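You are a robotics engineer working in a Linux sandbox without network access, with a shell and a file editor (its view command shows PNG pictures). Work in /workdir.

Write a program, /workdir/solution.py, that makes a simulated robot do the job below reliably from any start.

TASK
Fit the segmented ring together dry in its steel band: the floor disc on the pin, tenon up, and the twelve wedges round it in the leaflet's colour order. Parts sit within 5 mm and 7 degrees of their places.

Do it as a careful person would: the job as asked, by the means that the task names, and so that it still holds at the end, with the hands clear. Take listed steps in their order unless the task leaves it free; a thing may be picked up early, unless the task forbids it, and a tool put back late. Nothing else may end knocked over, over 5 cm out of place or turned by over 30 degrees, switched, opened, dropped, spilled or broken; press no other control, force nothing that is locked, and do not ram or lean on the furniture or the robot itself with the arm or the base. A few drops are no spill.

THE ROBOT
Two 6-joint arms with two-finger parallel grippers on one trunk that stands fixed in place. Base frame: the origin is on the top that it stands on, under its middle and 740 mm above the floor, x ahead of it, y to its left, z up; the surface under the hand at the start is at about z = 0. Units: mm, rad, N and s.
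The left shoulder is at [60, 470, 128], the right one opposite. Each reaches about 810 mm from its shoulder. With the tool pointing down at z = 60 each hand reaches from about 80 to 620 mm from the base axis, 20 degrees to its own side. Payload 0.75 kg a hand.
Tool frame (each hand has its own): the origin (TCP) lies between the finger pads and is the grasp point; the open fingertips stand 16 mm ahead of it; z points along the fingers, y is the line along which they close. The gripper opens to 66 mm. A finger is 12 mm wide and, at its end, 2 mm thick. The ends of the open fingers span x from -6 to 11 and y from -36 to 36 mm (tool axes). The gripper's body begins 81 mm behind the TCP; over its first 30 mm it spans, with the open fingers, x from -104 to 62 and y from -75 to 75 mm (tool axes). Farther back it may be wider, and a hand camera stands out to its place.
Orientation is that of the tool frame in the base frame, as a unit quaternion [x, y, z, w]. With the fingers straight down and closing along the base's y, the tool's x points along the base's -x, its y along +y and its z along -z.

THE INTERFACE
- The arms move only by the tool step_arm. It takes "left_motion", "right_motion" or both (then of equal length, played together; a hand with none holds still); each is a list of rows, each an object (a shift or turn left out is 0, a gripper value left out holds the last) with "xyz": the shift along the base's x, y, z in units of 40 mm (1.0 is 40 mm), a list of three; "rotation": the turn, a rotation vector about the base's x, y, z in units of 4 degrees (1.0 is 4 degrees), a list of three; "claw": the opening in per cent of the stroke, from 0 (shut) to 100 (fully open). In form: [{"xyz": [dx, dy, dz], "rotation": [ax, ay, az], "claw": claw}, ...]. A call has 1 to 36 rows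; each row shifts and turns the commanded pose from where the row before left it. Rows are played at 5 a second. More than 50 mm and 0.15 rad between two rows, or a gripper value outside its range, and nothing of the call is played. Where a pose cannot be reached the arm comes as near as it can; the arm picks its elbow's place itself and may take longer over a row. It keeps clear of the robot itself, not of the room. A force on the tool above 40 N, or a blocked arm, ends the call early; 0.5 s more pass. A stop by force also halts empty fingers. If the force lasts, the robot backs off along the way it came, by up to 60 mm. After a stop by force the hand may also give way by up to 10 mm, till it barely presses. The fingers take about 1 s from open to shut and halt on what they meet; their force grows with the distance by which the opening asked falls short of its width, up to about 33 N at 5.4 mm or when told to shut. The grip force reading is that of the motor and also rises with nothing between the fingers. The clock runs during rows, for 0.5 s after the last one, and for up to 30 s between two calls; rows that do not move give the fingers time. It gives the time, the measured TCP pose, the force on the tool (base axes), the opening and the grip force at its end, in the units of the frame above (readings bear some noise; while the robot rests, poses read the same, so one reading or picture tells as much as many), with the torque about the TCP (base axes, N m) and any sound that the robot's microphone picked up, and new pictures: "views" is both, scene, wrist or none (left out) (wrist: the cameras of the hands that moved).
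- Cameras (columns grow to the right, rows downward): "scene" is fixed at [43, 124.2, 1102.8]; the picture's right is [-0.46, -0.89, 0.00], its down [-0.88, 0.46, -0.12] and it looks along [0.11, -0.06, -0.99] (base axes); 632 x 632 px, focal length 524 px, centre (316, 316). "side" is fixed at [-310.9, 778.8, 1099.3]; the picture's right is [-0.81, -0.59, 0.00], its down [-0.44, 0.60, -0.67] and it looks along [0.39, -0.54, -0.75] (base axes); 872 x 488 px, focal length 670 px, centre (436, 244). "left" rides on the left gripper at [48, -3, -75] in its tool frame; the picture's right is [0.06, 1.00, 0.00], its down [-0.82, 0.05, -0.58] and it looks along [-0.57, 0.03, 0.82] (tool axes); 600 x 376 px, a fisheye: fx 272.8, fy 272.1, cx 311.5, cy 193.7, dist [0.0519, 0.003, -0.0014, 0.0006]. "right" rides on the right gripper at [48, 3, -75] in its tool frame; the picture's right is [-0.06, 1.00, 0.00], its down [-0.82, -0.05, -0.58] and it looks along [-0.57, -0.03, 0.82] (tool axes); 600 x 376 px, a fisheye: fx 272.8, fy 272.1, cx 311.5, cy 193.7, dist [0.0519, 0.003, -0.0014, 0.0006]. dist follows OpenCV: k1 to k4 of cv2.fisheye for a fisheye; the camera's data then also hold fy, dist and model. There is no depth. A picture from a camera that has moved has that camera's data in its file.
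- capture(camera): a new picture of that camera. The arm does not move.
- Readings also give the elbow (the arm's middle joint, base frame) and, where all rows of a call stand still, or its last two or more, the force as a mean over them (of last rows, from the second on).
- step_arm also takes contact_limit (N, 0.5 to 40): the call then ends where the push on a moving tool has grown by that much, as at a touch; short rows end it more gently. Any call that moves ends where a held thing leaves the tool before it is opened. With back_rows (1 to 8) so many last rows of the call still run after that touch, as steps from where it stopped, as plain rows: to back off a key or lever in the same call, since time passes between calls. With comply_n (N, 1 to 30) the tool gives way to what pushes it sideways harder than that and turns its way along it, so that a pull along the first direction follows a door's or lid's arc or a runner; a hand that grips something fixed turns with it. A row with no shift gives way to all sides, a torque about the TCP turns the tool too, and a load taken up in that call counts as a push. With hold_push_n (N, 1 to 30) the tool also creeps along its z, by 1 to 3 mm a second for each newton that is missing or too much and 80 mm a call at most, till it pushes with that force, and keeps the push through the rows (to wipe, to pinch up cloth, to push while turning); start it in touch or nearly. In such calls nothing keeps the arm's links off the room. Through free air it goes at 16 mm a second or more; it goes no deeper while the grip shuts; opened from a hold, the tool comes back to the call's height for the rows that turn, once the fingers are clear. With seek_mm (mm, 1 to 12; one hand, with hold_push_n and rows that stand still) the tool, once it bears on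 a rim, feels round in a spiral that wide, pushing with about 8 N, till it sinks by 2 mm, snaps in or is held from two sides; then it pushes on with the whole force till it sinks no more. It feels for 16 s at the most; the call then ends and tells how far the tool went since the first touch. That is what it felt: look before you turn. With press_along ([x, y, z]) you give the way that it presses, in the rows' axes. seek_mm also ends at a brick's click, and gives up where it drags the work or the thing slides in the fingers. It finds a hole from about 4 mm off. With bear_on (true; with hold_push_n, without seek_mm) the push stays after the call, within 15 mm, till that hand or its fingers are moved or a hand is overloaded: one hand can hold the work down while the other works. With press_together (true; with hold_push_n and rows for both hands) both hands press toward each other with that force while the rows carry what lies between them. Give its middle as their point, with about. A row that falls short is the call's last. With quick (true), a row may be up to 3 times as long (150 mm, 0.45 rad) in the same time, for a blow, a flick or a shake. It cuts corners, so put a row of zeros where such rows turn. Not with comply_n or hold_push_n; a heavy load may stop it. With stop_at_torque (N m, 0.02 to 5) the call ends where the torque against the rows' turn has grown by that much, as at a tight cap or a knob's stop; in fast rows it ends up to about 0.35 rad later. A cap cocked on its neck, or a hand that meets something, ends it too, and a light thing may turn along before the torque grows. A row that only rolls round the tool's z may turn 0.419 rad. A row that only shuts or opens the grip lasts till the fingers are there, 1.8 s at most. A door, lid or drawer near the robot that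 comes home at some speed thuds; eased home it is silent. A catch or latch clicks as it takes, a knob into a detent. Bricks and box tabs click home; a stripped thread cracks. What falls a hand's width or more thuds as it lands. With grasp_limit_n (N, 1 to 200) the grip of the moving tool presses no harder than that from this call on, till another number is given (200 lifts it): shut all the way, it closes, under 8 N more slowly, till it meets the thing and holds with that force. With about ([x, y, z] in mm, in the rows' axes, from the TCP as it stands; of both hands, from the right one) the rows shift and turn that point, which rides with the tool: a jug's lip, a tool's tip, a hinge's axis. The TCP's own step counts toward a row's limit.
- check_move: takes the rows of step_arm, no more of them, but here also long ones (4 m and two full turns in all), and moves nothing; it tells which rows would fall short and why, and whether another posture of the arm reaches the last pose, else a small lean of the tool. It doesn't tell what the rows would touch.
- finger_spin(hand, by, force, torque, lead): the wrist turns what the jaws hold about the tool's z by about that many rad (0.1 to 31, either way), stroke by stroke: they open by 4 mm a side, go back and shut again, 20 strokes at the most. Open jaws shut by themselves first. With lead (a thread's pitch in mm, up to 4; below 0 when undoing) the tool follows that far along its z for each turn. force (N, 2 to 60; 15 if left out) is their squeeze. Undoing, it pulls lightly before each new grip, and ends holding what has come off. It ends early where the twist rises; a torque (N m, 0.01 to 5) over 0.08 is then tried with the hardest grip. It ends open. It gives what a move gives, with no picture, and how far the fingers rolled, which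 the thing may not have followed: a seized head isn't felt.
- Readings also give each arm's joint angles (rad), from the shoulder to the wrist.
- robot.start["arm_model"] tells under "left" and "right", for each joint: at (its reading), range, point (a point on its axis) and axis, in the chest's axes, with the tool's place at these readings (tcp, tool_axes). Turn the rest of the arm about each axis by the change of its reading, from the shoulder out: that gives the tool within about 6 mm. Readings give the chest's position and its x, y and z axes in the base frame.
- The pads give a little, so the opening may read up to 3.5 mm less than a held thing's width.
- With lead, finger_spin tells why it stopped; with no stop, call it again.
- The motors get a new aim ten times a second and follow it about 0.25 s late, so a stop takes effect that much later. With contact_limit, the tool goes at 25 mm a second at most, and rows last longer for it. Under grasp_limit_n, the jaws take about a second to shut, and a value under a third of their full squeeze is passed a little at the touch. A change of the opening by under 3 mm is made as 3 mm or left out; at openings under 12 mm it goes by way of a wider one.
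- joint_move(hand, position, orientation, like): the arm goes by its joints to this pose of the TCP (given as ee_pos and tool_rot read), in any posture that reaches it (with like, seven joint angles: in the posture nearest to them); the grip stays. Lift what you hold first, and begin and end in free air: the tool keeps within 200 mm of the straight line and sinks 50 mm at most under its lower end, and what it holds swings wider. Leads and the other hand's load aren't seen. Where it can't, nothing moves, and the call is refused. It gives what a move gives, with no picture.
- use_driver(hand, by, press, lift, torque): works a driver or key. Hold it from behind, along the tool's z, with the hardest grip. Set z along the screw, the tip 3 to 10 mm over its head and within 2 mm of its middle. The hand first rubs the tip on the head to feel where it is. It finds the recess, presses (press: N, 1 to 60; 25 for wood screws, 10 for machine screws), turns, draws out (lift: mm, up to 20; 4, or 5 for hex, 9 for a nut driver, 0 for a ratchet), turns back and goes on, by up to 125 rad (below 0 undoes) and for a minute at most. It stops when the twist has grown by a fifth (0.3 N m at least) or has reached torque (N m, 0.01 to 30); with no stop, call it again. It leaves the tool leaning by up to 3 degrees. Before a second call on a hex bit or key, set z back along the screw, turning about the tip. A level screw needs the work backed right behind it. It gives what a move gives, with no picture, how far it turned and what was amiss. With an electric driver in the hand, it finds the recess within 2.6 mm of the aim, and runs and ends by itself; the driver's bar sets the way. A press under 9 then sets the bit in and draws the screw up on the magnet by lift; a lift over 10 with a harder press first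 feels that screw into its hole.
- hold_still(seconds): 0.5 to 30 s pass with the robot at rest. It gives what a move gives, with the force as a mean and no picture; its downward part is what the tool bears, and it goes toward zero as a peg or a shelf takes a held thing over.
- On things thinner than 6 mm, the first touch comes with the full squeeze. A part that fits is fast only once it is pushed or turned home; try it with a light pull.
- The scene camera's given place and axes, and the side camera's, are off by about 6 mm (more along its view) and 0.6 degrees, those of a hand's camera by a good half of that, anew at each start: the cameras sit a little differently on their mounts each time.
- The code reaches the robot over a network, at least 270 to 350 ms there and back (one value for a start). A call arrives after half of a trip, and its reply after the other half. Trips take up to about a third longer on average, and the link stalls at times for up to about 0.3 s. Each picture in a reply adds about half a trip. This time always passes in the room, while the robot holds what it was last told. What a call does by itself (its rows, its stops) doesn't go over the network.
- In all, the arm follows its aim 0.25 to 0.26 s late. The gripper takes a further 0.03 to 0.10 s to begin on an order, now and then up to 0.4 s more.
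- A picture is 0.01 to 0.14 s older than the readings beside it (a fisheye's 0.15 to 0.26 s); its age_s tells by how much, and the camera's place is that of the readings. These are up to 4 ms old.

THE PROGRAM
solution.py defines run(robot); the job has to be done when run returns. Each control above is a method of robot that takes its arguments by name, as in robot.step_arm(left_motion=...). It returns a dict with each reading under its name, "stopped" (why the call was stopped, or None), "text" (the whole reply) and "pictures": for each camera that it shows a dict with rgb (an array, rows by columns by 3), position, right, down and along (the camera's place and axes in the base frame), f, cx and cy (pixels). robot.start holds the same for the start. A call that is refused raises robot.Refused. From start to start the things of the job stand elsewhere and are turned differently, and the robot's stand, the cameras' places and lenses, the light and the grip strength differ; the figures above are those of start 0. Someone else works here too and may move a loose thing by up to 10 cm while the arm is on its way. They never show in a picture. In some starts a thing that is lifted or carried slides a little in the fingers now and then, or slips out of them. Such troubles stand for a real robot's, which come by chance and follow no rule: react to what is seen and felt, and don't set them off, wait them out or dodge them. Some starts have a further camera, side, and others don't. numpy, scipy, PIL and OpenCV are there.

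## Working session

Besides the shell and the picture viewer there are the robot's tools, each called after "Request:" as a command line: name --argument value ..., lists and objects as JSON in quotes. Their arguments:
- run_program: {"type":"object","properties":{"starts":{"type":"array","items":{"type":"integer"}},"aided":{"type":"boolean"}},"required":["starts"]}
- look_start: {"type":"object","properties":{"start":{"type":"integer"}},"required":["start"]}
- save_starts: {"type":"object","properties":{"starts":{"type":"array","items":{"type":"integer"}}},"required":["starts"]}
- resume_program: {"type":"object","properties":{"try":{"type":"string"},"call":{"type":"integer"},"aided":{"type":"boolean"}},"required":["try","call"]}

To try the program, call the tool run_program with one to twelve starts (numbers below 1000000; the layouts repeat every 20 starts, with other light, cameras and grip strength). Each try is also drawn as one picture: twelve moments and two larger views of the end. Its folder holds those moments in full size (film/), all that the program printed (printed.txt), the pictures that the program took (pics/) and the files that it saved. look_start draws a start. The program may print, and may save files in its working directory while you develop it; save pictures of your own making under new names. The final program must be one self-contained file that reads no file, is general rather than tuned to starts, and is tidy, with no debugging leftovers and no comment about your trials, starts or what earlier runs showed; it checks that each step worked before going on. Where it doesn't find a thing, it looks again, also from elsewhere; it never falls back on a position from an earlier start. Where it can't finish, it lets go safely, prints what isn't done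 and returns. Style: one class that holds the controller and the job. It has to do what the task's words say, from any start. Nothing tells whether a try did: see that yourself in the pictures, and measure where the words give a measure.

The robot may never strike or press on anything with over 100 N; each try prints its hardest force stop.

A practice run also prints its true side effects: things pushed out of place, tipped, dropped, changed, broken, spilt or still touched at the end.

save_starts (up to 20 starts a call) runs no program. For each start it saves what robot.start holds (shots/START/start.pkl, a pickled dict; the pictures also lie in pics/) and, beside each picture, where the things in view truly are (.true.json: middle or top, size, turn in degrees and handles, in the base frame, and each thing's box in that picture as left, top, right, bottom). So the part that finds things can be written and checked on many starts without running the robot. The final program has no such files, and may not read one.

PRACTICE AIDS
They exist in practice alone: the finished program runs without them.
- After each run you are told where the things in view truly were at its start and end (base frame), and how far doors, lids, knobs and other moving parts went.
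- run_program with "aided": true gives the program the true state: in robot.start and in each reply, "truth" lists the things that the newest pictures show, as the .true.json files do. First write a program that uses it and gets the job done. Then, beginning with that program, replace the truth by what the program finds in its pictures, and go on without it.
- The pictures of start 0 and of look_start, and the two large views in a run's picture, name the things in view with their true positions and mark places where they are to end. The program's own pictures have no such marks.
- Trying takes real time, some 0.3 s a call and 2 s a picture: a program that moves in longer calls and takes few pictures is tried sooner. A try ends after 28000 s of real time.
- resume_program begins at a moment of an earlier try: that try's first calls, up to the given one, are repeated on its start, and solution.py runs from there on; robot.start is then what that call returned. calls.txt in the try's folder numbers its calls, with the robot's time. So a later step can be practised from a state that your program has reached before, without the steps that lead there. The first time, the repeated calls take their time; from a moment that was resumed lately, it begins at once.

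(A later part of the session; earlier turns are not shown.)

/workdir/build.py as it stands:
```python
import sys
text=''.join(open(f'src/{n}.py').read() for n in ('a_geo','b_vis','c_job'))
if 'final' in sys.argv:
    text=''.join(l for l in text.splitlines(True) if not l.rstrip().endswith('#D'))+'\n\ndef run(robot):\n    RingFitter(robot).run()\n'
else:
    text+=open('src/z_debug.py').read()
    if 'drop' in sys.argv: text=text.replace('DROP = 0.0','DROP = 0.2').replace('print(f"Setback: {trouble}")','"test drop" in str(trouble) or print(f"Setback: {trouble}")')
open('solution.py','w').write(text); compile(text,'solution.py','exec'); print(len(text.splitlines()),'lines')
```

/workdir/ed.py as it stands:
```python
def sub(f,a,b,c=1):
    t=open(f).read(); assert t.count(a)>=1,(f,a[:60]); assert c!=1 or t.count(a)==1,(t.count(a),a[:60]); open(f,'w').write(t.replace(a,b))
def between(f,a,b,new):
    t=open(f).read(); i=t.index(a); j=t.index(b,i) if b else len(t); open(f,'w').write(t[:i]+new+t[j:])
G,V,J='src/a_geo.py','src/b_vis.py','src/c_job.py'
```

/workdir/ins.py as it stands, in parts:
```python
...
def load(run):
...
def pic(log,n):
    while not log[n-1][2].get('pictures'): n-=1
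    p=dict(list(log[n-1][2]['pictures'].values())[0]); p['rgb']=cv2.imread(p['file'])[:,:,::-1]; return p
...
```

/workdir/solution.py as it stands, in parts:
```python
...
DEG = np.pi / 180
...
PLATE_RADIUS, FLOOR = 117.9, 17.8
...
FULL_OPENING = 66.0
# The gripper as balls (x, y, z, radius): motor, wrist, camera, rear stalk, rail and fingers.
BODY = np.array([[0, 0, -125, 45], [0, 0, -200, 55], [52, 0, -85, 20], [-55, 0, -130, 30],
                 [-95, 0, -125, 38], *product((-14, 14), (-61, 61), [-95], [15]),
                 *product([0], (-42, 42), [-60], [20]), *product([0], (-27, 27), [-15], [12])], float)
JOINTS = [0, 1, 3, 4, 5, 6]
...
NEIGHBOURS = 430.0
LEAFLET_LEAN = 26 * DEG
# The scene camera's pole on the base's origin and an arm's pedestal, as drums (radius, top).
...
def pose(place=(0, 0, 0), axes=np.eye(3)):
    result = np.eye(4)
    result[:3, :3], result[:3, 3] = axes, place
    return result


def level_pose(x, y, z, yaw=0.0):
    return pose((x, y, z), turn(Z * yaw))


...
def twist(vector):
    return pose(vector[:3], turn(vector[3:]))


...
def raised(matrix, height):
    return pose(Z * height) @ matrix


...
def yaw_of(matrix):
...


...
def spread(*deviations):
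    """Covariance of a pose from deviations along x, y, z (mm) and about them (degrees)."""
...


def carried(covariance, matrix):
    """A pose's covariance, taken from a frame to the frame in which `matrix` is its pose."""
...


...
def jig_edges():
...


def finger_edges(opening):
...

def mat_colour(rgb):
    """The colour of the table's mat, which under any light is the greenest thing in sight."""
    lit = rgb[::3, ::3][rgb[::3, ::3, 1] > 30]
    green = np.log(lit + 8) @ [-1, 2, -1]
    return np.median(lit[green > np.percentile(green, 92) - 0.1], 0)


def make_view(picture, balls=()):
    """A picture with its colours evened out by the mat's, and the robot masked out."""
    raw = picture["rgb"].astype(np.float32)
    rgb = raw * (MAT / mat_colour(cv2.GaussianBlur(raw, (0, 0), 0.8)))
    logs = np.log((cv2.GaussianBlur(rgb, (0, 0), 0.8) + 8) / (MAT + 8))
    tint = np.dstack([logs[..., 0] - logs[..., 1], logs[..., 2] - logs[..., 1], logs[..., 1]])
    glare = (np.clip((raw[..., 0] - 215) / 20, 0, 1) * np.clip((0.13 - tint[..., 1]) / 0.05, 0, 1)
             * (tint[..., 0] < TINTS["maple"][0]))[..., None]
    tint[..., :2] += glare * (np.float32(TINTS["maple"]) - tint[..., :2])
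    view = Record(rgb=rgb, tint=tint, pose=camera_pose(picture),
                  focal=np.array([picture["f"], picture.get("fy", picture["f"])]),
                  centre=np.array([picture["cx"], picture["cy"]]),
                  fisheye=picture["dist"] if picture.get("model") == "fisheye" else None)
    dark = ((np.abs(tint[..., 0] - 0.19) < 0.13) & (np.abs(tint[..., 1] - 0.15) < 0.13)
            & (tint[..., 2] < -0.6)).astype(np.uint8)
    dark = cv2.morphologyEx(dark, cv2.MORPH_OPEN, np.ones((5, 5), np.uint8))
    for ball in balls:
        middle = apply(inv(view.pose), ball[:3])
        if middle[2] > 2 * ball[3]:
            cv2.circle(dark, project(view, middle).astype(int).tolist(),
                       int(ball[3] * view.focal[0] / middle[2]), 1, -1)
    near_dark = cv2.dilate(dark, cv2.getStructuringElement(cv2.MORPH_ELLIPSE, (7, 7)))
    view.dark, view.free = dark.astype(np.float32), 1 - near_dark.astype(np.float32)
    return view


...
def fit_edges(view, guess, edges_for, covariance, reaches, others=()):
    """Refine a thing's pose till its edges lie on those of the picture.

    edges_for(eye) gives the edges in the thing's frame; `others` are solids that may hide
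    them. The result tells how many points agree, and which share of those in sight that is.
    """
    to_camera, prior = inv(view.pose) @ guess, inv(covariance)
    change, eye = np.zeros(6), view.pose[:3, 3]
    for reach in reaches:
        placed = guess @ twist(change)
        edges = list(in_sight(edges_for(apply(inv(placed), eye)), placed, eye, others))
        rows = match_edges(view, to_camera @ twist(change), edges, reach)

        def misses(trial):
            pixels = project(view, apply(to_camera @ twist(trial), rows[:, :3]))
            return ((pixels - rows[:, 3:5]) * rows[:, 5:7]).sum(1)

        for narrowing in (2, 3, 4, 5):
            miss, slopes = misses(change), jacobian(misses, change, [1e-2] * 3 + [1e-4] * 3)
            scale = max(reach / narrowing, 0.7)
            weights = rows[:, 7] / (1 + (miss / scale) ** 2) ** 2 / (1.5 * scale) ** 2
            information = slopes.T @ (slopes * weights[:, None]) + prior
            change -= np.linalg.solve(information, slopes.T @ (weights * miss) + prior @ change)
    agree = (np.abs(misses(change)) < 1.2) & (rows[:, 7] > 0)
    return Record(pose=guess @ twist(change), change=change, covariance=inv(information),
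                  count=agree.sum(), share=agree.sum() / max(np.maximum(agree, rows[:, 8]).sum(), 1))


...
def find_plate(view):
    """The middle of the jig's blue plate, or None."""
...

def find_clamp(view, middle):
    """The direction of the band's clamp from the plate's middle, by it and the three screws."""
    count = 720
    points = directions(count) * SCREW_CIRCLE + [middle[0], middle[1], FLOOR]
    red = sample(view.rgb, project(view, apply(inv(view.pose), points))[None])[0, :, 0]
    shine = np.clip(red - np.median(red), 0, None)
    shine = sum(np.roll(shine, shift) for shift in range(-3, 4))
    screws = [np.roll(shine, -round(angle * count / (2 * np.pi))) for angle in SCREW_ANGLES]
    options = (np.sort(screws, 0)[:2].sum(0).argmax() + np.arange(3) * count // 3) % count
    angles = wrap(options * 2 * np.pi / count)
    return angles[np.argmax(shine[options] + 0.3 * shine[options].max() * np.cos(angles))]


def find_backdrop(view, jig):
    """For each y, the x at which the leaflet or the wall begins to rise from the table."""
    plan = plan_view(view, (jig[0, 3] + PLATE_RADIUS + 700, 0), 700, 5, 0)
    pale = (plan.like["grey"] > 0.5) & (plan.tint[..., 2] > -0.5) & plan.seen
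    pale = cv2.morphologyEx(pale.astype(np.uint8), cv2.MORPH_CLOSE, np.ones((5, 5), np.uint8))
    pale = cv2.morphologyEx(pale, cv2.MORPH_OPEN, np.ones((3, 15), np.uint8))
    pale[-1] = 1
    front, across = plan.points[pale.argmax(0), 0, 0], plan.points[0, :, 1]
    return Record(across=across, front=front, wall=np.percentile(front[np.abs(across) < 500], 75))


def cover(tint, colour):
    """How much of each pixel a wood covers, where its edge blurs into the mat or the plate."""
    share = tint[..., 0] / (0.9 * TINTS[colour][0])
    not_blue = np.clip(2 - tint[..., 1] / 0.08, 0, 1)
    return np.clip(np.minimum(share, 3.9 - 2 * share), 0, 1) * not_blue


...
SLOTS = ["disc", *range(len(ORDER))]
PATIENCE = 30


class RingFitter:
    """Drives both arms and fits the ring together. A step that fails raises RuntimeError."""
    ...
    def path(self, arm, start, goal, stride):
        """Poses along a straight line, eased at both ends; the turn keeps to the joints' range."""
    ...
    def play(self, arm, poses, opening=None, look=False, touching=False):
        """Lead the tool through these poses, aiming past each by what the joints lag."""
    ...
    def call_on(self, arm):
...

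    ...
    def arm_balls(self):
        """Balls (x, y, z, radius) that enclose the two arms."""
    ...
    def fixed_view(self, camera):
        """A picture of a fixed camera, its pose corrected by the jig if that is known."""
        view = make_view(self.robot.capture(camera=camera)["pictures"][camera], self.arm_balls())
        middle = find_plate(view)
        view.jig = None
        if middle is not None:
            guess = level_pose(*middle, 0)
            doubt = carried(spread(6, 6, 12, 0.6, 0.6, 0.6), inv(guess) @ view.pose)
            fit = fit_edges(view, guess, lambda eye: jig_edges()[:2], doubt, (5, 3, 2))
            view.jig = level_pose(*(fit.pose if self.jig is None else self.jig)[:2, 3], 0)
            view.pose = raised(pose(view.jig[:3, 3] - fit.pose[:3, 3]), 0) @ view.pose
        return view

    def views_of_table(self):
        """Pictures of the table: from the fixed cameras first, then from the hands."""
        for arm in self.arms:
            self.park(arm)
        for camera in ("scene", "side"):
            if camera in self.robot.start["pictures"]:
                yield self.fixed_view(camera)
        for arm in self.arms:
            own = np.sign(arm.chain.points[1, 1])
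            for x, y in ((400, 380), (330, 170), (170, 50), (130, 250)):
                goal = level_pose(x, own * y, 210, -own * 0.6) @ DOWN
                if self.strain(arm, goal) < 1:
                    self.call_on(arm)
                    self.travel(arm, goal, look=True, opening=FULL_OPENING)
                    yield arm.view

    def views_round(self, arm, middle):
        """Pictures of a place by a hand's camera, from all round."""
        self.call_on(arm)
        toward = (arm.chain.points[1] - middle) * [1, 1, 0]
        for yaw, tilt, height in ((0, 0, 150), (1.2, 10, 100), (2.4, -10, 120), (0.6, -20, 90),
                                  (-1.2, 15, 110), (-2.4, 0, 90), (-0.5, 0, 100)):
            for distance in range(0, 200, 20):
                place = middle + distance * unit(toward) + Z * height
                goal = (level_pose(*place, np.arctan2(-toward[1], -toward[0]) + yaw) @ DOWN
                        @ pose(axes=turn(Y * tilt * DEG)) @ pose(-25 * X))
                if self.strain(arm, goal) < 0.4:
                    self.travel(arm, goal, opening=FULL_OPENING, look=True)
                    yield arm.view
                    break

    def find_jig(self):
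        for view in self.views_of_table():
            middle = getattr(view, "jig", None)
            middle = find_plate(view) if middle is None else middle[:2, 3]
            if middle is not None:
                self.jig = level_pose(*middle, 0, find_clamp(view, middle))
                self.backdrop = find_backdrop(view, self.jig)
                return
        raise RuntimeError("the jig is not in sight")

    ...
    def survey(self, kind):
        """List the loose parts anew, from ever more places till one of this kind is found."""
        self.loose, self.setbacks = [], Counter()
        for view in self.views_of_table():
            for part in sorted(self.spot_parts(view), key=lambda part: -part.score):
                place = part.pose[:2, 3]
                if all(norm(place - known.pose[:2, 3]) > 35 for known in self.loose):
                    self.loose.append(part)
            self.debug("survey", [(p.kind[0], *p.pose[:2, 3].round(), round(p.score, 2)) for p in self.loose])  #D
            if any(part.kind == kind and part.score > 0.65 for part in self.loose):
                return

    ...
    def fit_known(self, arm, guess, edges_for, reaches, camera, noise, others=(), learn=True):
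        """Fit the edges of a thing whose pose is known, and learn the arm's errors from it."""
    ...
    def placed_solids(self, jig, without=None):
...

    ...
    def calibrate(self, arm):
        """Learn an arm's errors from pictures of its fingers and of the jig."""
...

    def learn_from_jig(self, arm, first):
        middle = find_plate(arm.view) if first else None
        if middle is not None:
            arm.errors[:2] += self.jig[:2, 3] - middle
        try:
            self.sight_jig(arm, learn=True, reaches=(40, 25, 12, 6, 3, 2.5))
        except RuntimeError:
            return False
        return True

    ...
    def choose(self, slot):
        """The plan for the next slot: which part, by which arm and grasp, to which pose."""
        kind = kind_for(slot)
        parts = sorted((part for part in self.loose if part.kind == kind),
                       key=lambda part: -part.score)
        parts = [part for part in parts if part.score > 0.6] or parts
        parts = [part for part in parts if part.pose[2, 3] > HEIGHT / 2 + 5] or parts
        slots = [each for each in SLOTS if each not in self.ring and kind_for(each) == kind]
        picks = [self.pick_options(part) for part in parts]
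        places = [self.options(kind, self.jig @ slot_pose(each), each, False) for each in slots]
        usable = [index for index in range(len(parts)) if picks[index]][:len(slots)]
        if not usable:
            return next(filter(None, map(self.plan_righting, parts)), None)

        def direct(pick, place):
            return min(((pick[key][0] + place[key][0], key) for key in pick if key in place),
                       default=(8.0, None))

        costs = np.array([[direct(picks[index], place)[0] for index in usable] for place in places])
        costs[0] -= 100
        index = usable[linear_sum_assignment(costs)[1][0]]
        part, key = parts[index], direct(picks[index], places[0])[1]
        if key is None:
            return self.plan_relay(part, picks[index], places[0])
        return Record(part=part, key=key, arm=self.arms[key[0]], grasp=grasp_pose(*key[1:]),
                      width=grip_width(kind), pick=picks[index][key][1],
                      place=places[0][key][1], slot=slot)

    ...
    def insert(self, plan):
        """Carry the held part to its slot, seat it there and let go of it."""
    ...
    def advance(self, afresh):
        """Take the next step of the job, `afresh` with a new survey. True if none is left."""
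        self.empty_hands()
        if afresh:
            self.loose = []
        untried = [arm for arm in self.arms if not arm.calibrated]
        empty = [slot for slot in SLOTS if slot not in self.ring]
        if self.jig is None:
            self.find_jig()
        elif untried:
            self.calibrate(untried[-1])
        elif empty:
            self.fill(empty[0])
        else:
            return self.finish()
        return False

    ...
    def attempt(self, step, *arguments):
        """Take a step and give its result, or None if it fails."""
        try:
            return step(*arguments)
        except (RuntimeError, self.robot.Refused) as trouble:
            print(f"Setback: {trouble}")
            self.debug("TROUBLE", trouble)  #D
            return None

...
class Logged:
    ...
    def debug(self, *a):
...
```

View /workdir/tmp/a.png

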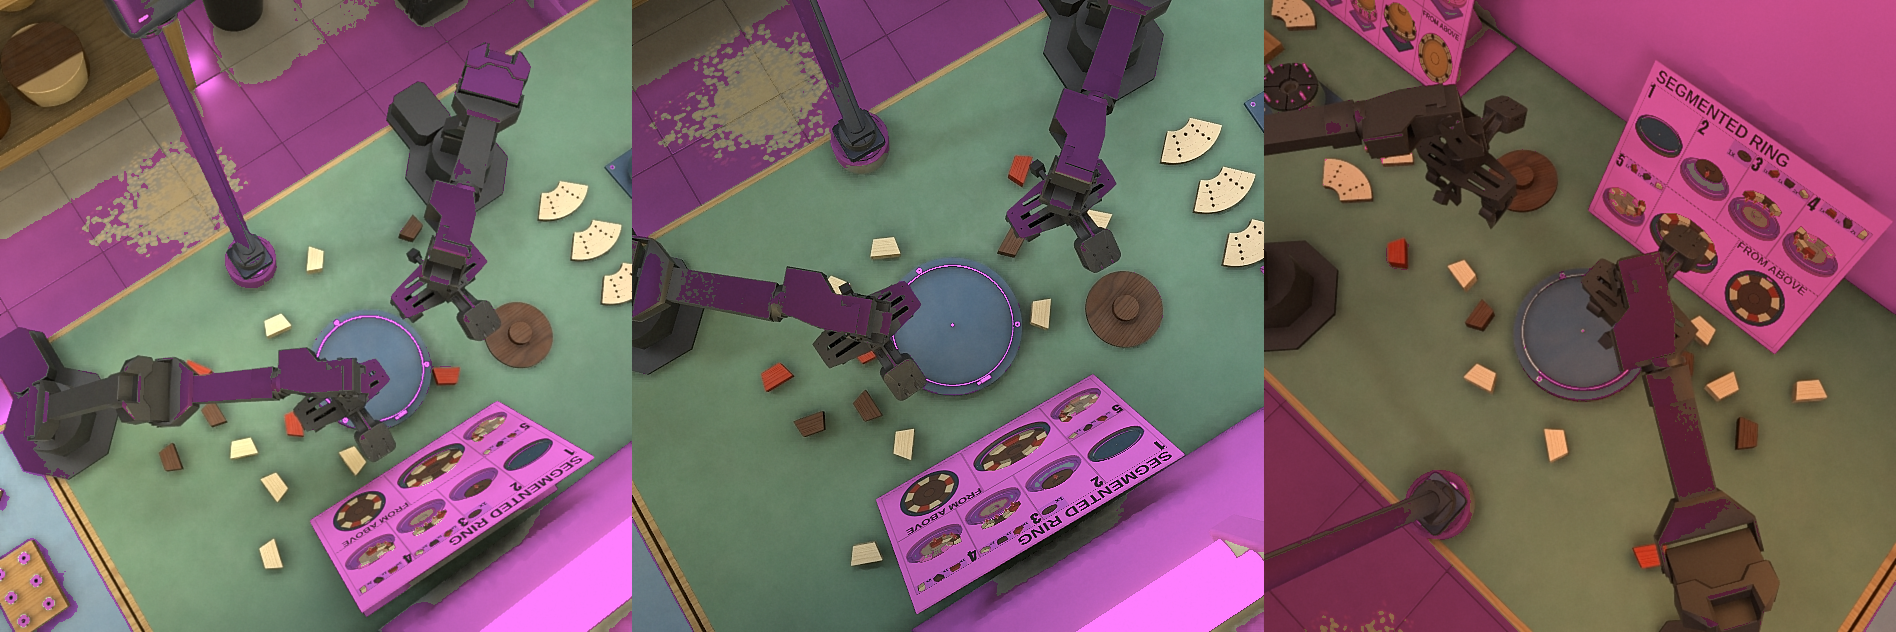

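```bash
cd /workdir && python3 - <<'E'
from ed import *
between(V,'''    pale[-1] = 1
''','def cover(','''    front, across = plan.points[pale.argmax(0), 0, 0], plan.points[0, :, 1]
    found = pale.any(0) & (np.abs(across) < 600)
    if found.sum() < 40:
        return None
    wall = np.percentile(front[found], 85)
    return Record(across=across, front=np.where(found, np.minimum(front, wall), wall), wall=wall)


''')
sub(V,'''"""For each y, the x at which the leaflet or the wall begins to rise from the table."""''','''"""For each y, the x at which the leaflet or the wall rises from the table; None if unseen."""''')
sub(J,'''            if middle is not None:
                self.jig = level_pose(*middle, 0, find_clamp(view, middle))
                self.backdrop = find_backdrop(view, self.jig)
                return
        raise RuntimeError("the jig is not in sight")''','''            self.backdrop = None if middle is None else find_backdrop(view, middle)
            if self.backdrop is not None:
                self.jig = level_pose(*middle, 0, find_clamp(view, middle))
                return
        raise RuntimeError("the jig and the leaflet are not in sight")''')
sub(V,'def find_backdrop(view, jig):','def find_backdrop(view, middle):')
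sub(V,'(jig[0, 3] + PLATE_RADIUS + 700, 0)','(middle[0] + PLATE_RADIUS + 700, 0)')
E
python3 build.py; cat > tmp/q.py <<'E'
import sys,json; sys.path.insert(0,'.')
from solution import *
from ins import *
np.set_printoptions(precision=0,suppress=True,linewidth=200,legacy='1.25')
plates=pickle.load(open('tmp/plates.pkl','rb'))
for cam in ('scene','side'):
  W={}
  for i in [*range(20),*range(100,160)]:
    s=pickle.load(open(f'shots/{i}/start.pkl','rb')); rb=Record(start=s); J=RingFitter(rb); v=make_view(s['pictures'][cam],J.arm_balls()); b=find_backdrop(v,plates[i%20][0])
    W.setdefault(i%20,[]).append(b.wall-plates[i%20][0][0] if b else 0)
  print(cam,*[np.array(w) for w in W.values()])
E
python3 tmp/q.py
```

```text
1775 lines
scene [408. 398. 448. 334.] [368. 368. 398. 393.] [393. 383. 388. 383.] [418. 393. 388. 398.] [392. 388. 408. 408.] [438. 453. 388. 423.] [448. 393. 423. 398.] [393. 393. 393. 393.] [418. 413. 408. 545.] [403. 383. 368. 393.] [463. 398. 403. 393.] [388. 573. 398. 453.] [413. 376. 393. 398.] [403. 388. 413. 383.] [388. 393. 418. 518.] [388. 383. 409. 398.] [573. 448. 483. 428.] [408. 398. 443. 413.] [408. 388. 398. 418.] [388. 403. 393. 383.]
side [588. 393. 618. 409.] [478. 729. 955. 493.] [438. 393. 380. 634.] [478. 408. 403. 398.] [399. 378. 393. 503.] [532. 393. 403. 533.] [298. 463. 424. 398.] [398. 778. 378. 518.] [353. 583. 570. 403.] [488. 458. 403. 438.] [449. 494. 459. 448.] [442. 499. 418. 429.] [663. 558. 443. 375.] [566. 418. 629. 424.] [454. 574. 647. 609.] [493. 524. 388. 354.] [463. 553. 403. 403.] [388. 343. 365. 594.] [953. 729. 863. 378.] [393. 413. 466. 403.]
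```

```bash
cd /workdir && python3 - <<'E'
from ed import *
sub(V,'''    wall = np.percentile(front[found], 85)
''','''    leaflet = np.percentile(front[found], 20)
    wall = np.percentile([leaflet + 160, *front[found & (front > leaflet + 160)]], 25)
''')
E
python3 build.py; python3 tmp/q.py
```

```text
1776 lines
scene [388. 483. 373. 403.] [368. 368. 398. 388.] [438. 383. 433. 378.] [473. 393. 443. 393.] [383. 383. 403. 403.] [517. 403. 463. 499.] [463. 388. 453. 393.] [393. 393. 393. 393.] [383. 398. 423. 403.] [393. 378. 363. 393.] [520. 444. 443. 393.] [388. 433. 398. 466.] [445. 433. 503. 393.] [403. 388. 413. 383.] [388. 388. 408. 518.] [498. 423. 466. 458.] [393. 493. 378. 553.] [458. 438. 473. 413.] [408. 373. 393. 463.] [388. 403. 383. 378.]
side [578. 393. 613. 388.] [393. 510. 675. 393.] [383. 393. 393. 388.] [478. 398. 378. 393.] [383. 373. 393. 398.] [393. 393. 398. 403.] [388. 368. 393. 398.] [398. 415. 378. 408.] [348. 553. 398. 438.] [398. 388. 398. 388.] [458. 393. 408. 455.] [388. 378. 448. 408.] [638. 523. 393. 363.] [393. 403. 403. 403.] [408. 563. 403. 403.] [393. 388. 448. 373.] [398. 535. 392. 388.] [388. 388. 363. 582.] [388. 398. 398. 378.] [393. 393. 388. 403.]
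```

```bash
cd /workdir && python3 - <<'E'
from ed import *
sub(V,'''    leaflet = np.percentile(front[found], 20)
    wall = np.percentile([leaflet + 160, *front[found & (front > leaflet + 160)]], 25)
''','''    nearest, farthest = np.percentile(front[found], [10, 85])
    wall = min(farthest, nearest + LEAFLET_DEPTH)
''')
sub(G,'LEAFLET_LEAN = 26 * DEG','# The leaflet leans back; the wall is so far behind its foot at the most.\nLEAFLET_LEAN, LEAFLET_DEPTH = 26 * DEG, 210.0')
E
python3 build.py; python3 tmp/q.py | head -1; cat > tmp/q2.py <<'E'
import sys,json; sys.path.insert(0,'.')
from solution import *
from ins import *
np.set_printoptions(precision=0,suppress=True,linewidth=200,legacy='1.25')
plates=pickle.load(open('tmp/plates.pkl','rb')); out=[]
RingFitter.debug=lambda s,*a:None
for run in sorted(glob.glob('runs/01[0124]_*')):
    st,log=load(run); n=[i for i,l in enumerate(log) if l[0]=='capture'][0]+1
    r=dict(log[n-1][2]); r['pictures']={'scene':pic(log,n)}
    J=RingFitter(Record(start=st,capture=lambda camera:r)); J.reply=[l[2] for l in log[:n] if l[0]=='step_arm'][-1]
    J.views_of_table=lambda:[J.fixed_view('scene')]; J.find_jig(); J.survey('disc')
    print(run[5:],round(yaw_of(J.jig)/DEG,1),round(J.backdrop.wall-J.jig[0,3]),round(J.backdrop.front.min()-J.jig[0,3]),len(J.loose),np.array(sorted(p.score*100 for p in J.loose))[:3],end=' | ')
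E
python3 tmp/q2.py
```

```text
1777 lines
scene [398. 398. 383. 334.] [368. 368. 398. 393.] [393. 383. 388. 383.] [408. 393. 388. 398.] [392. 388. 408. 408.] [428. 413. 388. 423.] [388. 393. 413. 393.] [393. 393. 393. 393.] [393. 403. 403. 403.] [403. 383. 368. 393.] [413. 398. 383. 393.] [388. 418. 398. 428.] [403. 373. 393. 393.] [403. 388. 413. 383.] [388. 393. 418. 403.] [388. 383. 409. 398.] [394. 388. 388. 398.] [408. 398. 408. 413.] [408. 388. 398. 418.] [388. 403. 393. 383.]
010_start10 0.5 393 183 13 [68. 70. 71.] | 010_start4 0.0 393 198 13 [70. 70. 70.] | 011_start0 -0.5 383 173 13 [64. 65. 65.] | 011_start1 0.0 388 183 8 [70. 77. 78.] | 011_start2 -0.5 393 193 13 [69. 70. 70.] | 011_start3 0.0 393 188 13 [65. 69. 71.] | 011_start5 0.0 393 193 13 [73. 73. 74.] | 011_start6 0.0 393 183 13 [70. 71. 72.] | 012_start11 0.0 393 193 13 [63. 63. 68.] | 012_start13 0.0 393 188 13 [65. 67. 71.] | 012_start6 0.0 393 183 13 [70. 71. 72.] | 012_start7 0.0 393 188 13 [63. 68. 69.] | 012_start8 0.0 393 183 13 [65. 69. 71.] | 012_start9 0.5 398 188 13 [63. 66. 68.] | 014_start14 1.0 388 183 13 [57. 67. 69.] | 014_start15 0.5 393 193 13 [66. 68. 71.] | 014_start16 0.0 393 183 13 [64. 67. 68.] | 014_start17 0.5 393 193 13 [70. 70. 72.] | 014_start18 0.5 393 193 13 [66. 66. 67.] | 014_start19 -0.5 393 198 13 [60. 60. 61.] | 014_start8 0.0 393 183 13 [65. 69. 71.] | 014_start9 0.5 398 188 13 [63. 66. 68.] | 
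```

```bash
cd /workdir && python3 - <<'E'
from ed import *
sub(J,'if part.score > 0.6] or parts','if part.score > SURE] or parts')
sub(J,'part.kind == kind and part.score > 0.65 for','part.kind == kind and part.score > SURE for')
sub(J,'PATIENCE = 30\n','''# The score from which a patch of colour is surely a part, and the steps allowed without progress.
SURE, PATIENCE = 0.57, 30
''')
sub(J,'except (RuntimeError, self.robot.Refused) as trouble:','except (RuntimeError, ValueError, self.robot.Refused) as trouble:')
E
python3 build.py final; awk 'length>100 {print NR": "length": "$0}' solution.py; python3 -m pyflakes solution.py 2>&1 | head; python3 - <<'E'
import re,ast
t=open('/workdir/solution.py').read()
names=set()
for n in ast.walk(ast.parse(t)):
    if isinstance(n,ast.FunctionDef): names.add(n.name)
    if isinstance(n,ast.Name) and n.id.isupper(): names.add(n.id)
    if isinstance(n,ast.alias): names.add(n.asname or n.name)
print([n for n in names if len(re.findall(r'\b'+n+r'\b',t))<2])
E
```

```text
1702 lines
47: 102:                  *product([0], (-42, 42), [-60], [20]), *product([0], (-27, 27), [-15], [12])], float)
609: 101:                   count=agree.sum(), share=agree.sum() / max(np.maximum(agree, rows[:, 8]).sum(), 1))
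682: 102:         round_it = cv2.dilate(inside, cv2.getStructuringElement(cv2.MORPH_ELLIPSE, (11, 11))) - inside
1221: 102:             fit = self.fit_known(arm, np.eye(4), lambda eye: finger_edges(self.opening(arm)), reaches,
1478: 101:         """By sight, how far the held part is from a pose in the jig's frame, in that pose's axes."""
python3.13: No module named pyflakes
['__init__']
```

```bash
cd /workdir && python3 - <<'E'
from ed import *
sub(G,'''BODY = np.array([[0, 0, -125, 45], [0, 0, -200, 55], [52, 0, -85, 20], [-55, 0, -130, 30],
                 [-95, 0, -125, 38], *product((-14, 14), (-61, 61), [-95], [15]),
                 *product([0], (-42, 42), [-60], [20]), *product([0], (-27, 27), [-15], [12])], float)''',
'''BODY = np.array([[0.0, 0, -125, 45], [0, 0, -200, 55], [52, 0, -85, 20], [-55, 0, -130, 30],
                 [-95, 0, -125, 38], *product((-14, 14), (-61, 61), [-95], [15]),
                 *product([0], (-42, 42), [-60], [20]), *product([0], (-27, 27), [-15], [12])])''')
sub(V,'''    return Record(pose=guess @ twist(change), change=change, covariance=inv(information),
                  count=agree.sum(), share=agree.sum() / max(np.maximum(agree, rows[:, 8]).sum(), 1))''',
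'''    expected = max(np.maximum(agree, rows[:, 8]).sum(), 1)
    return Record(pose=guess @ twist(change), change=change, covariance=inv(information),
                  count=agree.sum(), share=agree.sum() / expected)''')
sub(V,'''        round_it = cv2.dilate(inside, cv2.getStructuringElement(cv2.MORPH_ELLIPSE, (11, 11))) - inside
''','''        round_it = grown(inside, 5) - inside
''')
sub(V,'''    near_dark = cv2.dilate(dark, cv2.getStructuringElement(cv2.MORPH_ELLIPSE, (7, 7)))
    view.dark, view.free = dark.astype(np.float32), 1 - near_dark.astype(np.float32)
''','''    view.dark = dark.astype(np.float32)
    view.free = 1 - grown(view.dark, 3)
''')
sub(V,'''def mat_colour(rgb):''','''def grown(mask, radius):
    return cv2.dilate(mask, cv2.getStructuringElement(cv2.MORPH_ELLIPSE, (2 * radius + 1,) * 2))


def mat_colour(rgb):''')
sub(V,'''def find_clamp(view, middle):''','''def fit_plate(view, middle, others=()):
    """Where a fixed camera's picture has the foot of the plate that stands about there."""
    guess = level_pose(*middle, 0)
    doubt = carried(spread(8, 8, 12, 0.6, 0.6, 0.6), inv(guess) @ view.pose)
    fit = fit_edges(view, guess, lambda eye: jig_edges()[:2], doubt, (12, 8, 5, 3, 2), others)
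    return fit.pose[:3, 3]


def find_clamp(view, middle):''')
between(J,'''        middle = find_plate(view)
        view.jig = None''','''    def views_of_table''','''        if self.jig is not None:
            foot = fit_plate(view, self.jig[:2, 3], self.placed_solids(self.jig))
            view.pose = pose(self.jig[:3, 3] - foot) @ view.pose
        return view

''')
between(J,'''            middle = getattr(view, "jig", None)''','''        raise RuntimeError("the jig and''','''            middle = find_plate(view)
            if middle is None:
                continue
            *middle, height = fit_plate(view, middle)
            view.pose = raised(view.pose, -height)
            self.backdrop = find_backdrop(view, middle)
            if self.backdrop is not None:
                self.jig = level_pose(*middle, 0, find_clamp(view, middle))
                return
''')
between(J,'''        self.call_on(arm)
        for opening, reaches in ((FULL_OPENING''','''    def learn_from_jig(''','''        self.call_on(arm)
        fingers = [self.learn_from_fingers(arm, FULL_OPENING, (30, 20, 12, 8, 5, 3)),
                   self.learn_from_fingers(arm, 25, (12, 6, 3))]
        known = 0
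        for _ in self.views_round(arm, self.jig[:3, 3]):
            known += self.learn_from_jig(arm, first=not known)
        self.debug("errors", known, arm.errors[:3], arm.errors[3:12] / DEG, arm.errors[12:15])  #D
        if known < 3 or not any(fingers):
            raise RuntimeError(f"the {arm.hand} hand cannot make out the jig or its fingers")
        arm.calibrated = True

    def learn_from_fingers(self, arm, opening, reaches):
        self.play(arm, [], opening=opening, look=True)
        fit = self.fit_known(arm, np.eye(4), lambda eye: finger_edges(self.opening(arm)), reaches,
                             lambda errors: arm.mount @ twist(errors[12:]),
                             spread(0.2, 0.2, 0.2, 0.05, 0.05, 0.05))
        self.debug("fingers", fit.count, round(fit.share, 2), arm.errors[12:15])  #D
        return fit.good

''')
sub(J,'''"""By sight, how far the held part is from a pose in the jig's frame, in that pose's axes."""''','''"""How far the held part is seen to be from a pose in the jig's frame, in its axes."""''')
sub(J,'''        untried = [arm for arm in self.arms if not arm.calibrated]''','''        uncalibrated = [arm for arm in self.arms if not arm.calibrated]''')
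sub(J,'''        elif untried:
            self.calibrate(untried[-1])''','''        elif uncalibrated:
            self.calibrate(uncalibrated[-1])''')
E
python3 build.py; python3 tmp/q2.py; echo; grep -h fingers runs/01[0124]*/debug.txt | grep -v TROUBLE | awk '{print $4}' | sort -n | head -8 | xargs; cat > tmp/q3.py <<'E'
import sys,json; sys.path.insert(0,'.')
from solution import *
from ins import *
np.set_printoptions(precision=0,suppress=True,linewidth=200,legacy='1.25')
RingFitter.debug=lambda s,*a:None
for run in sorted(glob.glob('runs/01[0124]_*')):
    st,log=load(run); n=[i for i,l in enumerate(log) if l[0]=='capture'][0]+1
    r=dict(log[n-1][2]); r['pictures']={'scene':pic(log,n),'side':st['pictures']['side']}
    J=RingFitter(Record(start=st,capture=lambda camera:r)); J.reply=[l[2] for l in log[:n] if l[0]=='step_arm'][-1]
    J.views_of_table=lambda:[J.fixed_view('scene')]; J.find_jig(); J.survey('disc'); A=J.loose
    J.reply=st; J.views_of_table=lambda:[J.fixed_view('side')]; J.survey('disc')
    d=[min(norm((p.pose-q.pose)[:2,3]) for q in A) for p in J.loose]
    print(run[5:],len(d),np.percentile(d,[50,100]),end=' | ')
E
python3 tmp/q3.py
```

```text
1793 lines
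010_start10 0.5 393 183 13 [68. 70. 71.] | 010_start4 0.0 393 198 13 [70. 70. 70.] | 011_start0 -0.5 383 173 13 [64. 65. 65.] | 011_start1 0.0 388 183 8 [70. 77. 78.] | 011_start2 -0.5 393 193 13 [69. 70. 70.] | 011_start3 0.0 393 188 13 [65. 69. 71.] | 011_start5 0.0 393 193 13 [73. 73. 74.] | 011_start6 0.0 393 183 13 [70. 71. 72.] | 012_start11 0.0 393 193 13 [63. 63. 68.] | 012_start13 0.0 393 188 13 [65. 67. 71.] | 012_start6 0.0 393 183 13 [70. 71. 72.] | 012_start7 0.0 393 188 13 [63. 67. 69.] | 012_start8 0.0 393 183 13 [65. 69. 71.] | 012_start9 0.5 398 188 13 [63. 66. 68.] | 014_start14 1.0 388 183 13 [57. 67. 69.] | 014_start15 0.5 393 193 13 [66. 68. 71.] | 014_start16 0.0 393 183 13 [64. 67. 68.] | 014_start17 0.5 393 193 13 [70. 70. 72.] | 014_start18 0.5 393 193 13 [66. 66. 67.] | 014_start19 -0.5 393 198 13 [60. 60. 61.] | 014_start8 0.0 393 183 13 [65. 69. 71.] | 014_start9 0.5 398 188 13 [63. 66. 68.] | 
0.0 0.0 0.11 0.26 0.29 0.33 0.38 0.4
010_start10 10 [5. 6.] | 010_start4 8 [ 5. 14.] | 011_start0 10 [2. 5.] | 011_start1 8 [ 29. 256.] | 011_start2 10 [ 2. 12.] | 011_start3 10 [ 3. 50.] | 011_start5 8 [ 4. 10.] | 011_start6 12 [2. 4.] | 012_start11 9 [2. 3.] | 012_start13 7 [2. 5.] | 012_start6 12 [2. 4.] | 012_start7 11 [ 1. 55.] | 012_start8 8 [ 1. 16.] | 012_start9 9 [18. 53.] | 014_start14 8 [ 6. 51.] | 014_start15 10 [ 2. 46.] | 014_start16 10 [2. 6.] | 014_start17 13 [3. 9.] | 014_start18 10 [2. 3.] | 014_start19 13 [1. 4.] | 014_start8 8 [ 1. 16.] | 014_start9 9 [18. 53.] | 
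```

```bash
cd /workdir && ls && grep fingers runs/01[0124]*/debug.txt | head -100
```

```text
an.py
an2.py
ba.py
build.py
cal.py
col.py
ed.py
exp_steps.py
fing.py
ins.py
kin.py
pics
runs
shots
solution.py
src
start0
t_bal.py
t_col.py
t_dim.py
t_exp.py
t_fit.py
t_fit2.py
t_fit3.py
t_grip.py
t_lag.py
t_loc.py
t_near.py
t_plan.py
t_scene.py
t_self.py
tmp
vis.py
runs/010_start10/debug.txt:6 fingers 71 0.99 [-0.2  5.   4.8]
runs/010_start10/debug.txt:7 fingers 71 0.99 [-0.2  5.   4.8]
runs/010_start10/debug.txt:18 fingers 68 0.94 [-1.7  0.4 -4.8]
runs/010_start10/debug.txt:19 fingers 59 0.82 [-1.6  0.3 -4.8]
runs/010_start10/debug.txt:135 TROUBLE cannot make out the maple part in the fingers
runs/010_start10/debug.txt:176 TROUBLE cannot make out the walnut part in the fingers
runs/010_start10/debug.txt:249 TROUBLE cannot make out the maple part in the fingers
runs/010_start4/debug.txt:6 fingers 69 0.96 [-3.1  1.9  2.4]
runs/010_start4/debug.txt:7 fingers 67 0.93 [-3.1  1.9  2.3]
runs/010_start4/debug.txt:20 fingers 55 0.76 [ 1.6  1.7 -1.9]
runs/010_start4/debug.txt:21 fingers 41 0.57 [ 1.5  1.7 -2. ]
runs/011_start0/debug.txt:6 fingers 70 0.97 [-0.5  2.1 -1.7]
runs/011_start0/debug.txt:7 fingers 63 0.88 [-0.5  2.  -1.7]
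runs/011_start0/debug.txt:21 fingers 42 0.58 [ 2.4  1.5 -3.4]
runs/011_start0/debug.txt:22 fingers 24 0.33 [ 2.4  1.5 -3.4]
runs/011_start1/debug.txt:6 fingers 68 0.94 [3.7 3.1 1. ]
runs/011_start1/debug.txt:7 fingers 62 0.86 [3.8 3.2 0.8]
runs/011_start1/debug.txt:18 fingers 54 0.75 [ 1.9  3.8 -4.3]
runs/011_start1/debug.txt:19 fingers 43 0.6 [ 1.9  3.8 -4.3]
runs/011_start2/debug.txt:6 fingers 71 0.99 [-1.7  2.  -9.2]
runs/011_start2/debug.txt:7 fingers 69 0.96 [-1.7  1.9 -9.2]
runs/011_start2/debug.txt:21 fingers 65 0.9 [ 4.6 -1.2  4.8]
runs/011_start2/debug.txt:22 fingers 53 0.74 [ 4.7 -1.3  4.8]
runs/011_start3/debug.txt:6 fingers 71 0.99 [ 3.1  2.6 -2.3]
runs/011_start3/debug.txt:7 fingers 64 0.89 [ 3.2  2.5 -2.3]
runs/011_start3/debug.txt:21 fingers 32 0.44 [0. 0. 0.]
runs/011_start3/debug.txt:22 fingers 19 0.26 [0. 0. 0.]
runs/011_start5/debug.txt:6 fingers 70 0.97 [-1.1  1.1  4.5]
runs/011_start5/debug.txt:7 fingers 70 0.97 [-1.   1.1  4.4]
runs/011_start5/debug.txt:20 fingers 31 0.43 [0. 0. 0.]
runs/011_start5/debug.txt:21 fingers 27 0.38 [0. 0. 0.]
runs/011_start6/debug.txt:6 fingers 72 1.0 [-0.8  2.2  6.7]
runs/011_start6/debug.txt:7 fingers 70 0.97 [-0.8  2.1  6.8]
runs/011_start6/debug.txt:20 fingers 39 0.54 [ 5.5  2.2 -1.1]
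runs/011_start6/debug.txt:21 fingers 29 0.4 [ 5.5  2.2 -1.1]
runs/012_start11/debug.txt:6 fingers 67 0.93 [ 1.6 -2.9 -0.4]
runs/012_start11/debug.txt:7 fingers 70 0.97 [ 1.7 -2.9 -0.5]
runs/012_start11/debug.txt:19 fingers 69 0.96 [-0.4  5.8  2.8]
runs/012_start11/debug.txt:20 fingers 70 0.97 [-0.5  5.9  2.8]
runs/012_start13/debug.txt:6 fingers 64 0.89 [2.8 5.9 2.8]
runs/012_start13/debug.txt:7 fingers 69 0.96 [2.9 6.  2.7]
runs/012_start13/debug.txt:19 fingers 69 0.96 [-0.4 -0.4  7.6]
runs/012_start13/debug.txt:20 fingers 56 0.78 [-0.6 -0.4  7.5]
runs/012_start6/debug.txt:6 fingers 72 1.0 [-0.8  2.2  6.7]
runs/012_start6/debug.txt:7 fingers 70 0.97 [-0.8  2.1  6.8]
runs/012_start6/debug.txt:20 fingers 39 0.54 [ 5.5  2.2 -1.1]
runs/012_start6/debug.txt:21 fingers 31 0.43 [ 5.5  2.2 -1.1]
runs/012_start7/debug.txt:6 fingers 66 0.92 [ 3.5  0.  -6.8]
runs/012_start7/debug.txt:7 fingers 70 0.97 [ 3.6 -0.  -6.9]
runs/012_start7/debug.txt:19 fingers 58 0.81 [-1.5 -0.1  9.8]
runs/012_start7/debug.txt:20 fingers 47 0.65 [-1.7 -0.3  9.7]
runs/012_start8/debug.txt:6 fingers 72 1.0 [-4.8  0.1  6.7]
runs/012_start8/debug.txt:7 fingers 69 0.96 [-4.8  0.   6.5]
runs/012_start8/debug.txt:21 fingers 70 0.97 [ 1.3 -2.3  7.3]
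runs/012_start8/debug.txt:22 fingers 68 0.94 [ 1.3 -2.4  7.3]
runs/012_start9/debug.txt:6 fingers 61 0.85 [-0.5 -1.6 -0.7]
runs/012_start9/debug.txt:7 fingers 68 0.94 [-0.6 -1.7 -0.9]
runs/012_start9/debug.txt:19 fingers 60 0.83 [0.6 3.1 0.1]
runs/012_start9/debug.txt:20 fingers 48 0.67 [ 0.5  3.2 -0. ]
runs/014_start14/debug.txt:6 fingers 68 0.94 [-0.7  2.4 -7.1]
runs/014_start14/debug.txt:7 fingers 71 0.99 [-0.7  2.4 -7.3]
runs/014_start14/debug.txt:19 fingers 68 0.94 [-0.7  1.   1.1]
runs/014_start14/debug.txt:20 fingers 61 0.85 [-0.8  0.9  1. ]
runs/014_start15/debug.txt:6 fingers 59 0.82 [0.7 0.4 5.4]
runs/014_start15/debug.txt:7 fingers 56 0.78 [0.6 0.3 5.3]
runs/014_start15/debug.txt:18 fingers 70 0.97 [-0.3 -2.1 -3.9]
runs/014_start15/debug.txt:19 fingers 68 0.94 [-0.4 -2.2 -4. ]
runs/014_start16/debug.txt:6 fingers 70 0.97 [-0.9  1.2 -0.9]
runs/014_start16/debug.txt:7 fingers 71 0.99 [-1.   1.2 -1. ]
runs/014_start16/debug.txt:19 fingers 48 0.67 [-1.2 -4.4 -0.3]
runs/014_start16/debug.txt:20 fingers 45 0.62 [-1.3 -4.4 -0.4]
runs/014_start17/debug.txt:6 fingers 68 0.94 [-2.1  2.4  5.8]
runs/014_start17/debug.txt:7 fingers 68 0.94 [-2.1  2.3  5.8]
runs/014_start17/debug.txt:21 fingers 0 0.0 [0. 0. 0.]
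runs/014_start17/debug.txt:22 fingers 0 0.0 [0. 0. 0.]
runs/014_start17/debug.txt:477 TROUBLE cannot make out the walnut part in the fingers
runs/014_start17/debug.txt:515 TROUBLE cannot make out the maple part in the fingers
runs/014_start18/debug.txt:6 fingers 72 1.0 [-2.2  2.4 -1.6]
runs/014_start18/debug.txt:7 fingers 66 0.92 [-2.2  2.3 -1.7]
runs/014_start18/debug.txt:21 fingers 21 0.29 [0. 0. 0.]
runs/014_start18/debug.txt:22 fingers 8 0.11 [0. 0. 0.]
runs/014_start19/debug.txt:6 fingers 71 0.99 [ 3.2  2.9 -2.3]
runs/014_start19/debug.txt:7 fingers 68 0.94 [ 3.2  2.9 -2.4]
runs/014_start19/debug.txt:20 fingers 66 0.92 [3.3 0.7 1.1]
runs/014_start19/debug.txt:21 fingers 55 0.76 [3.3 0.7 1. ]
runs/014_start8/debug.txt:6 fingers 72 1.0 [-4.8  0.1  6.7]
runs/014_start8/debug.txt:7 fingers 70 0.97 [-4.8  0.   6.5]
runs/014_start8/debug.txt:21 fingers 70 0.97 [ 1.3 -2.3  7.3]
runs/014_start8/debug.txt:22 fingers 68 0.94 [ 1.3 -2.4  7.3]
runs/014_start9/debug.txt:6 fingers 61 0.85 [-0.5 -1.6 -0.7]
runs/014_start9/debug.txt:7 fingers 68 0.94 [-0.6 -1.7 -0.9]
runs/014_start9/debug.txt:19 fingers 63 0.88 [0.6 3.2 0.1]
runs/014_start9/debug.txt:20 fingers 54 0.75 [ 0.5  3.2 -0. ]
```

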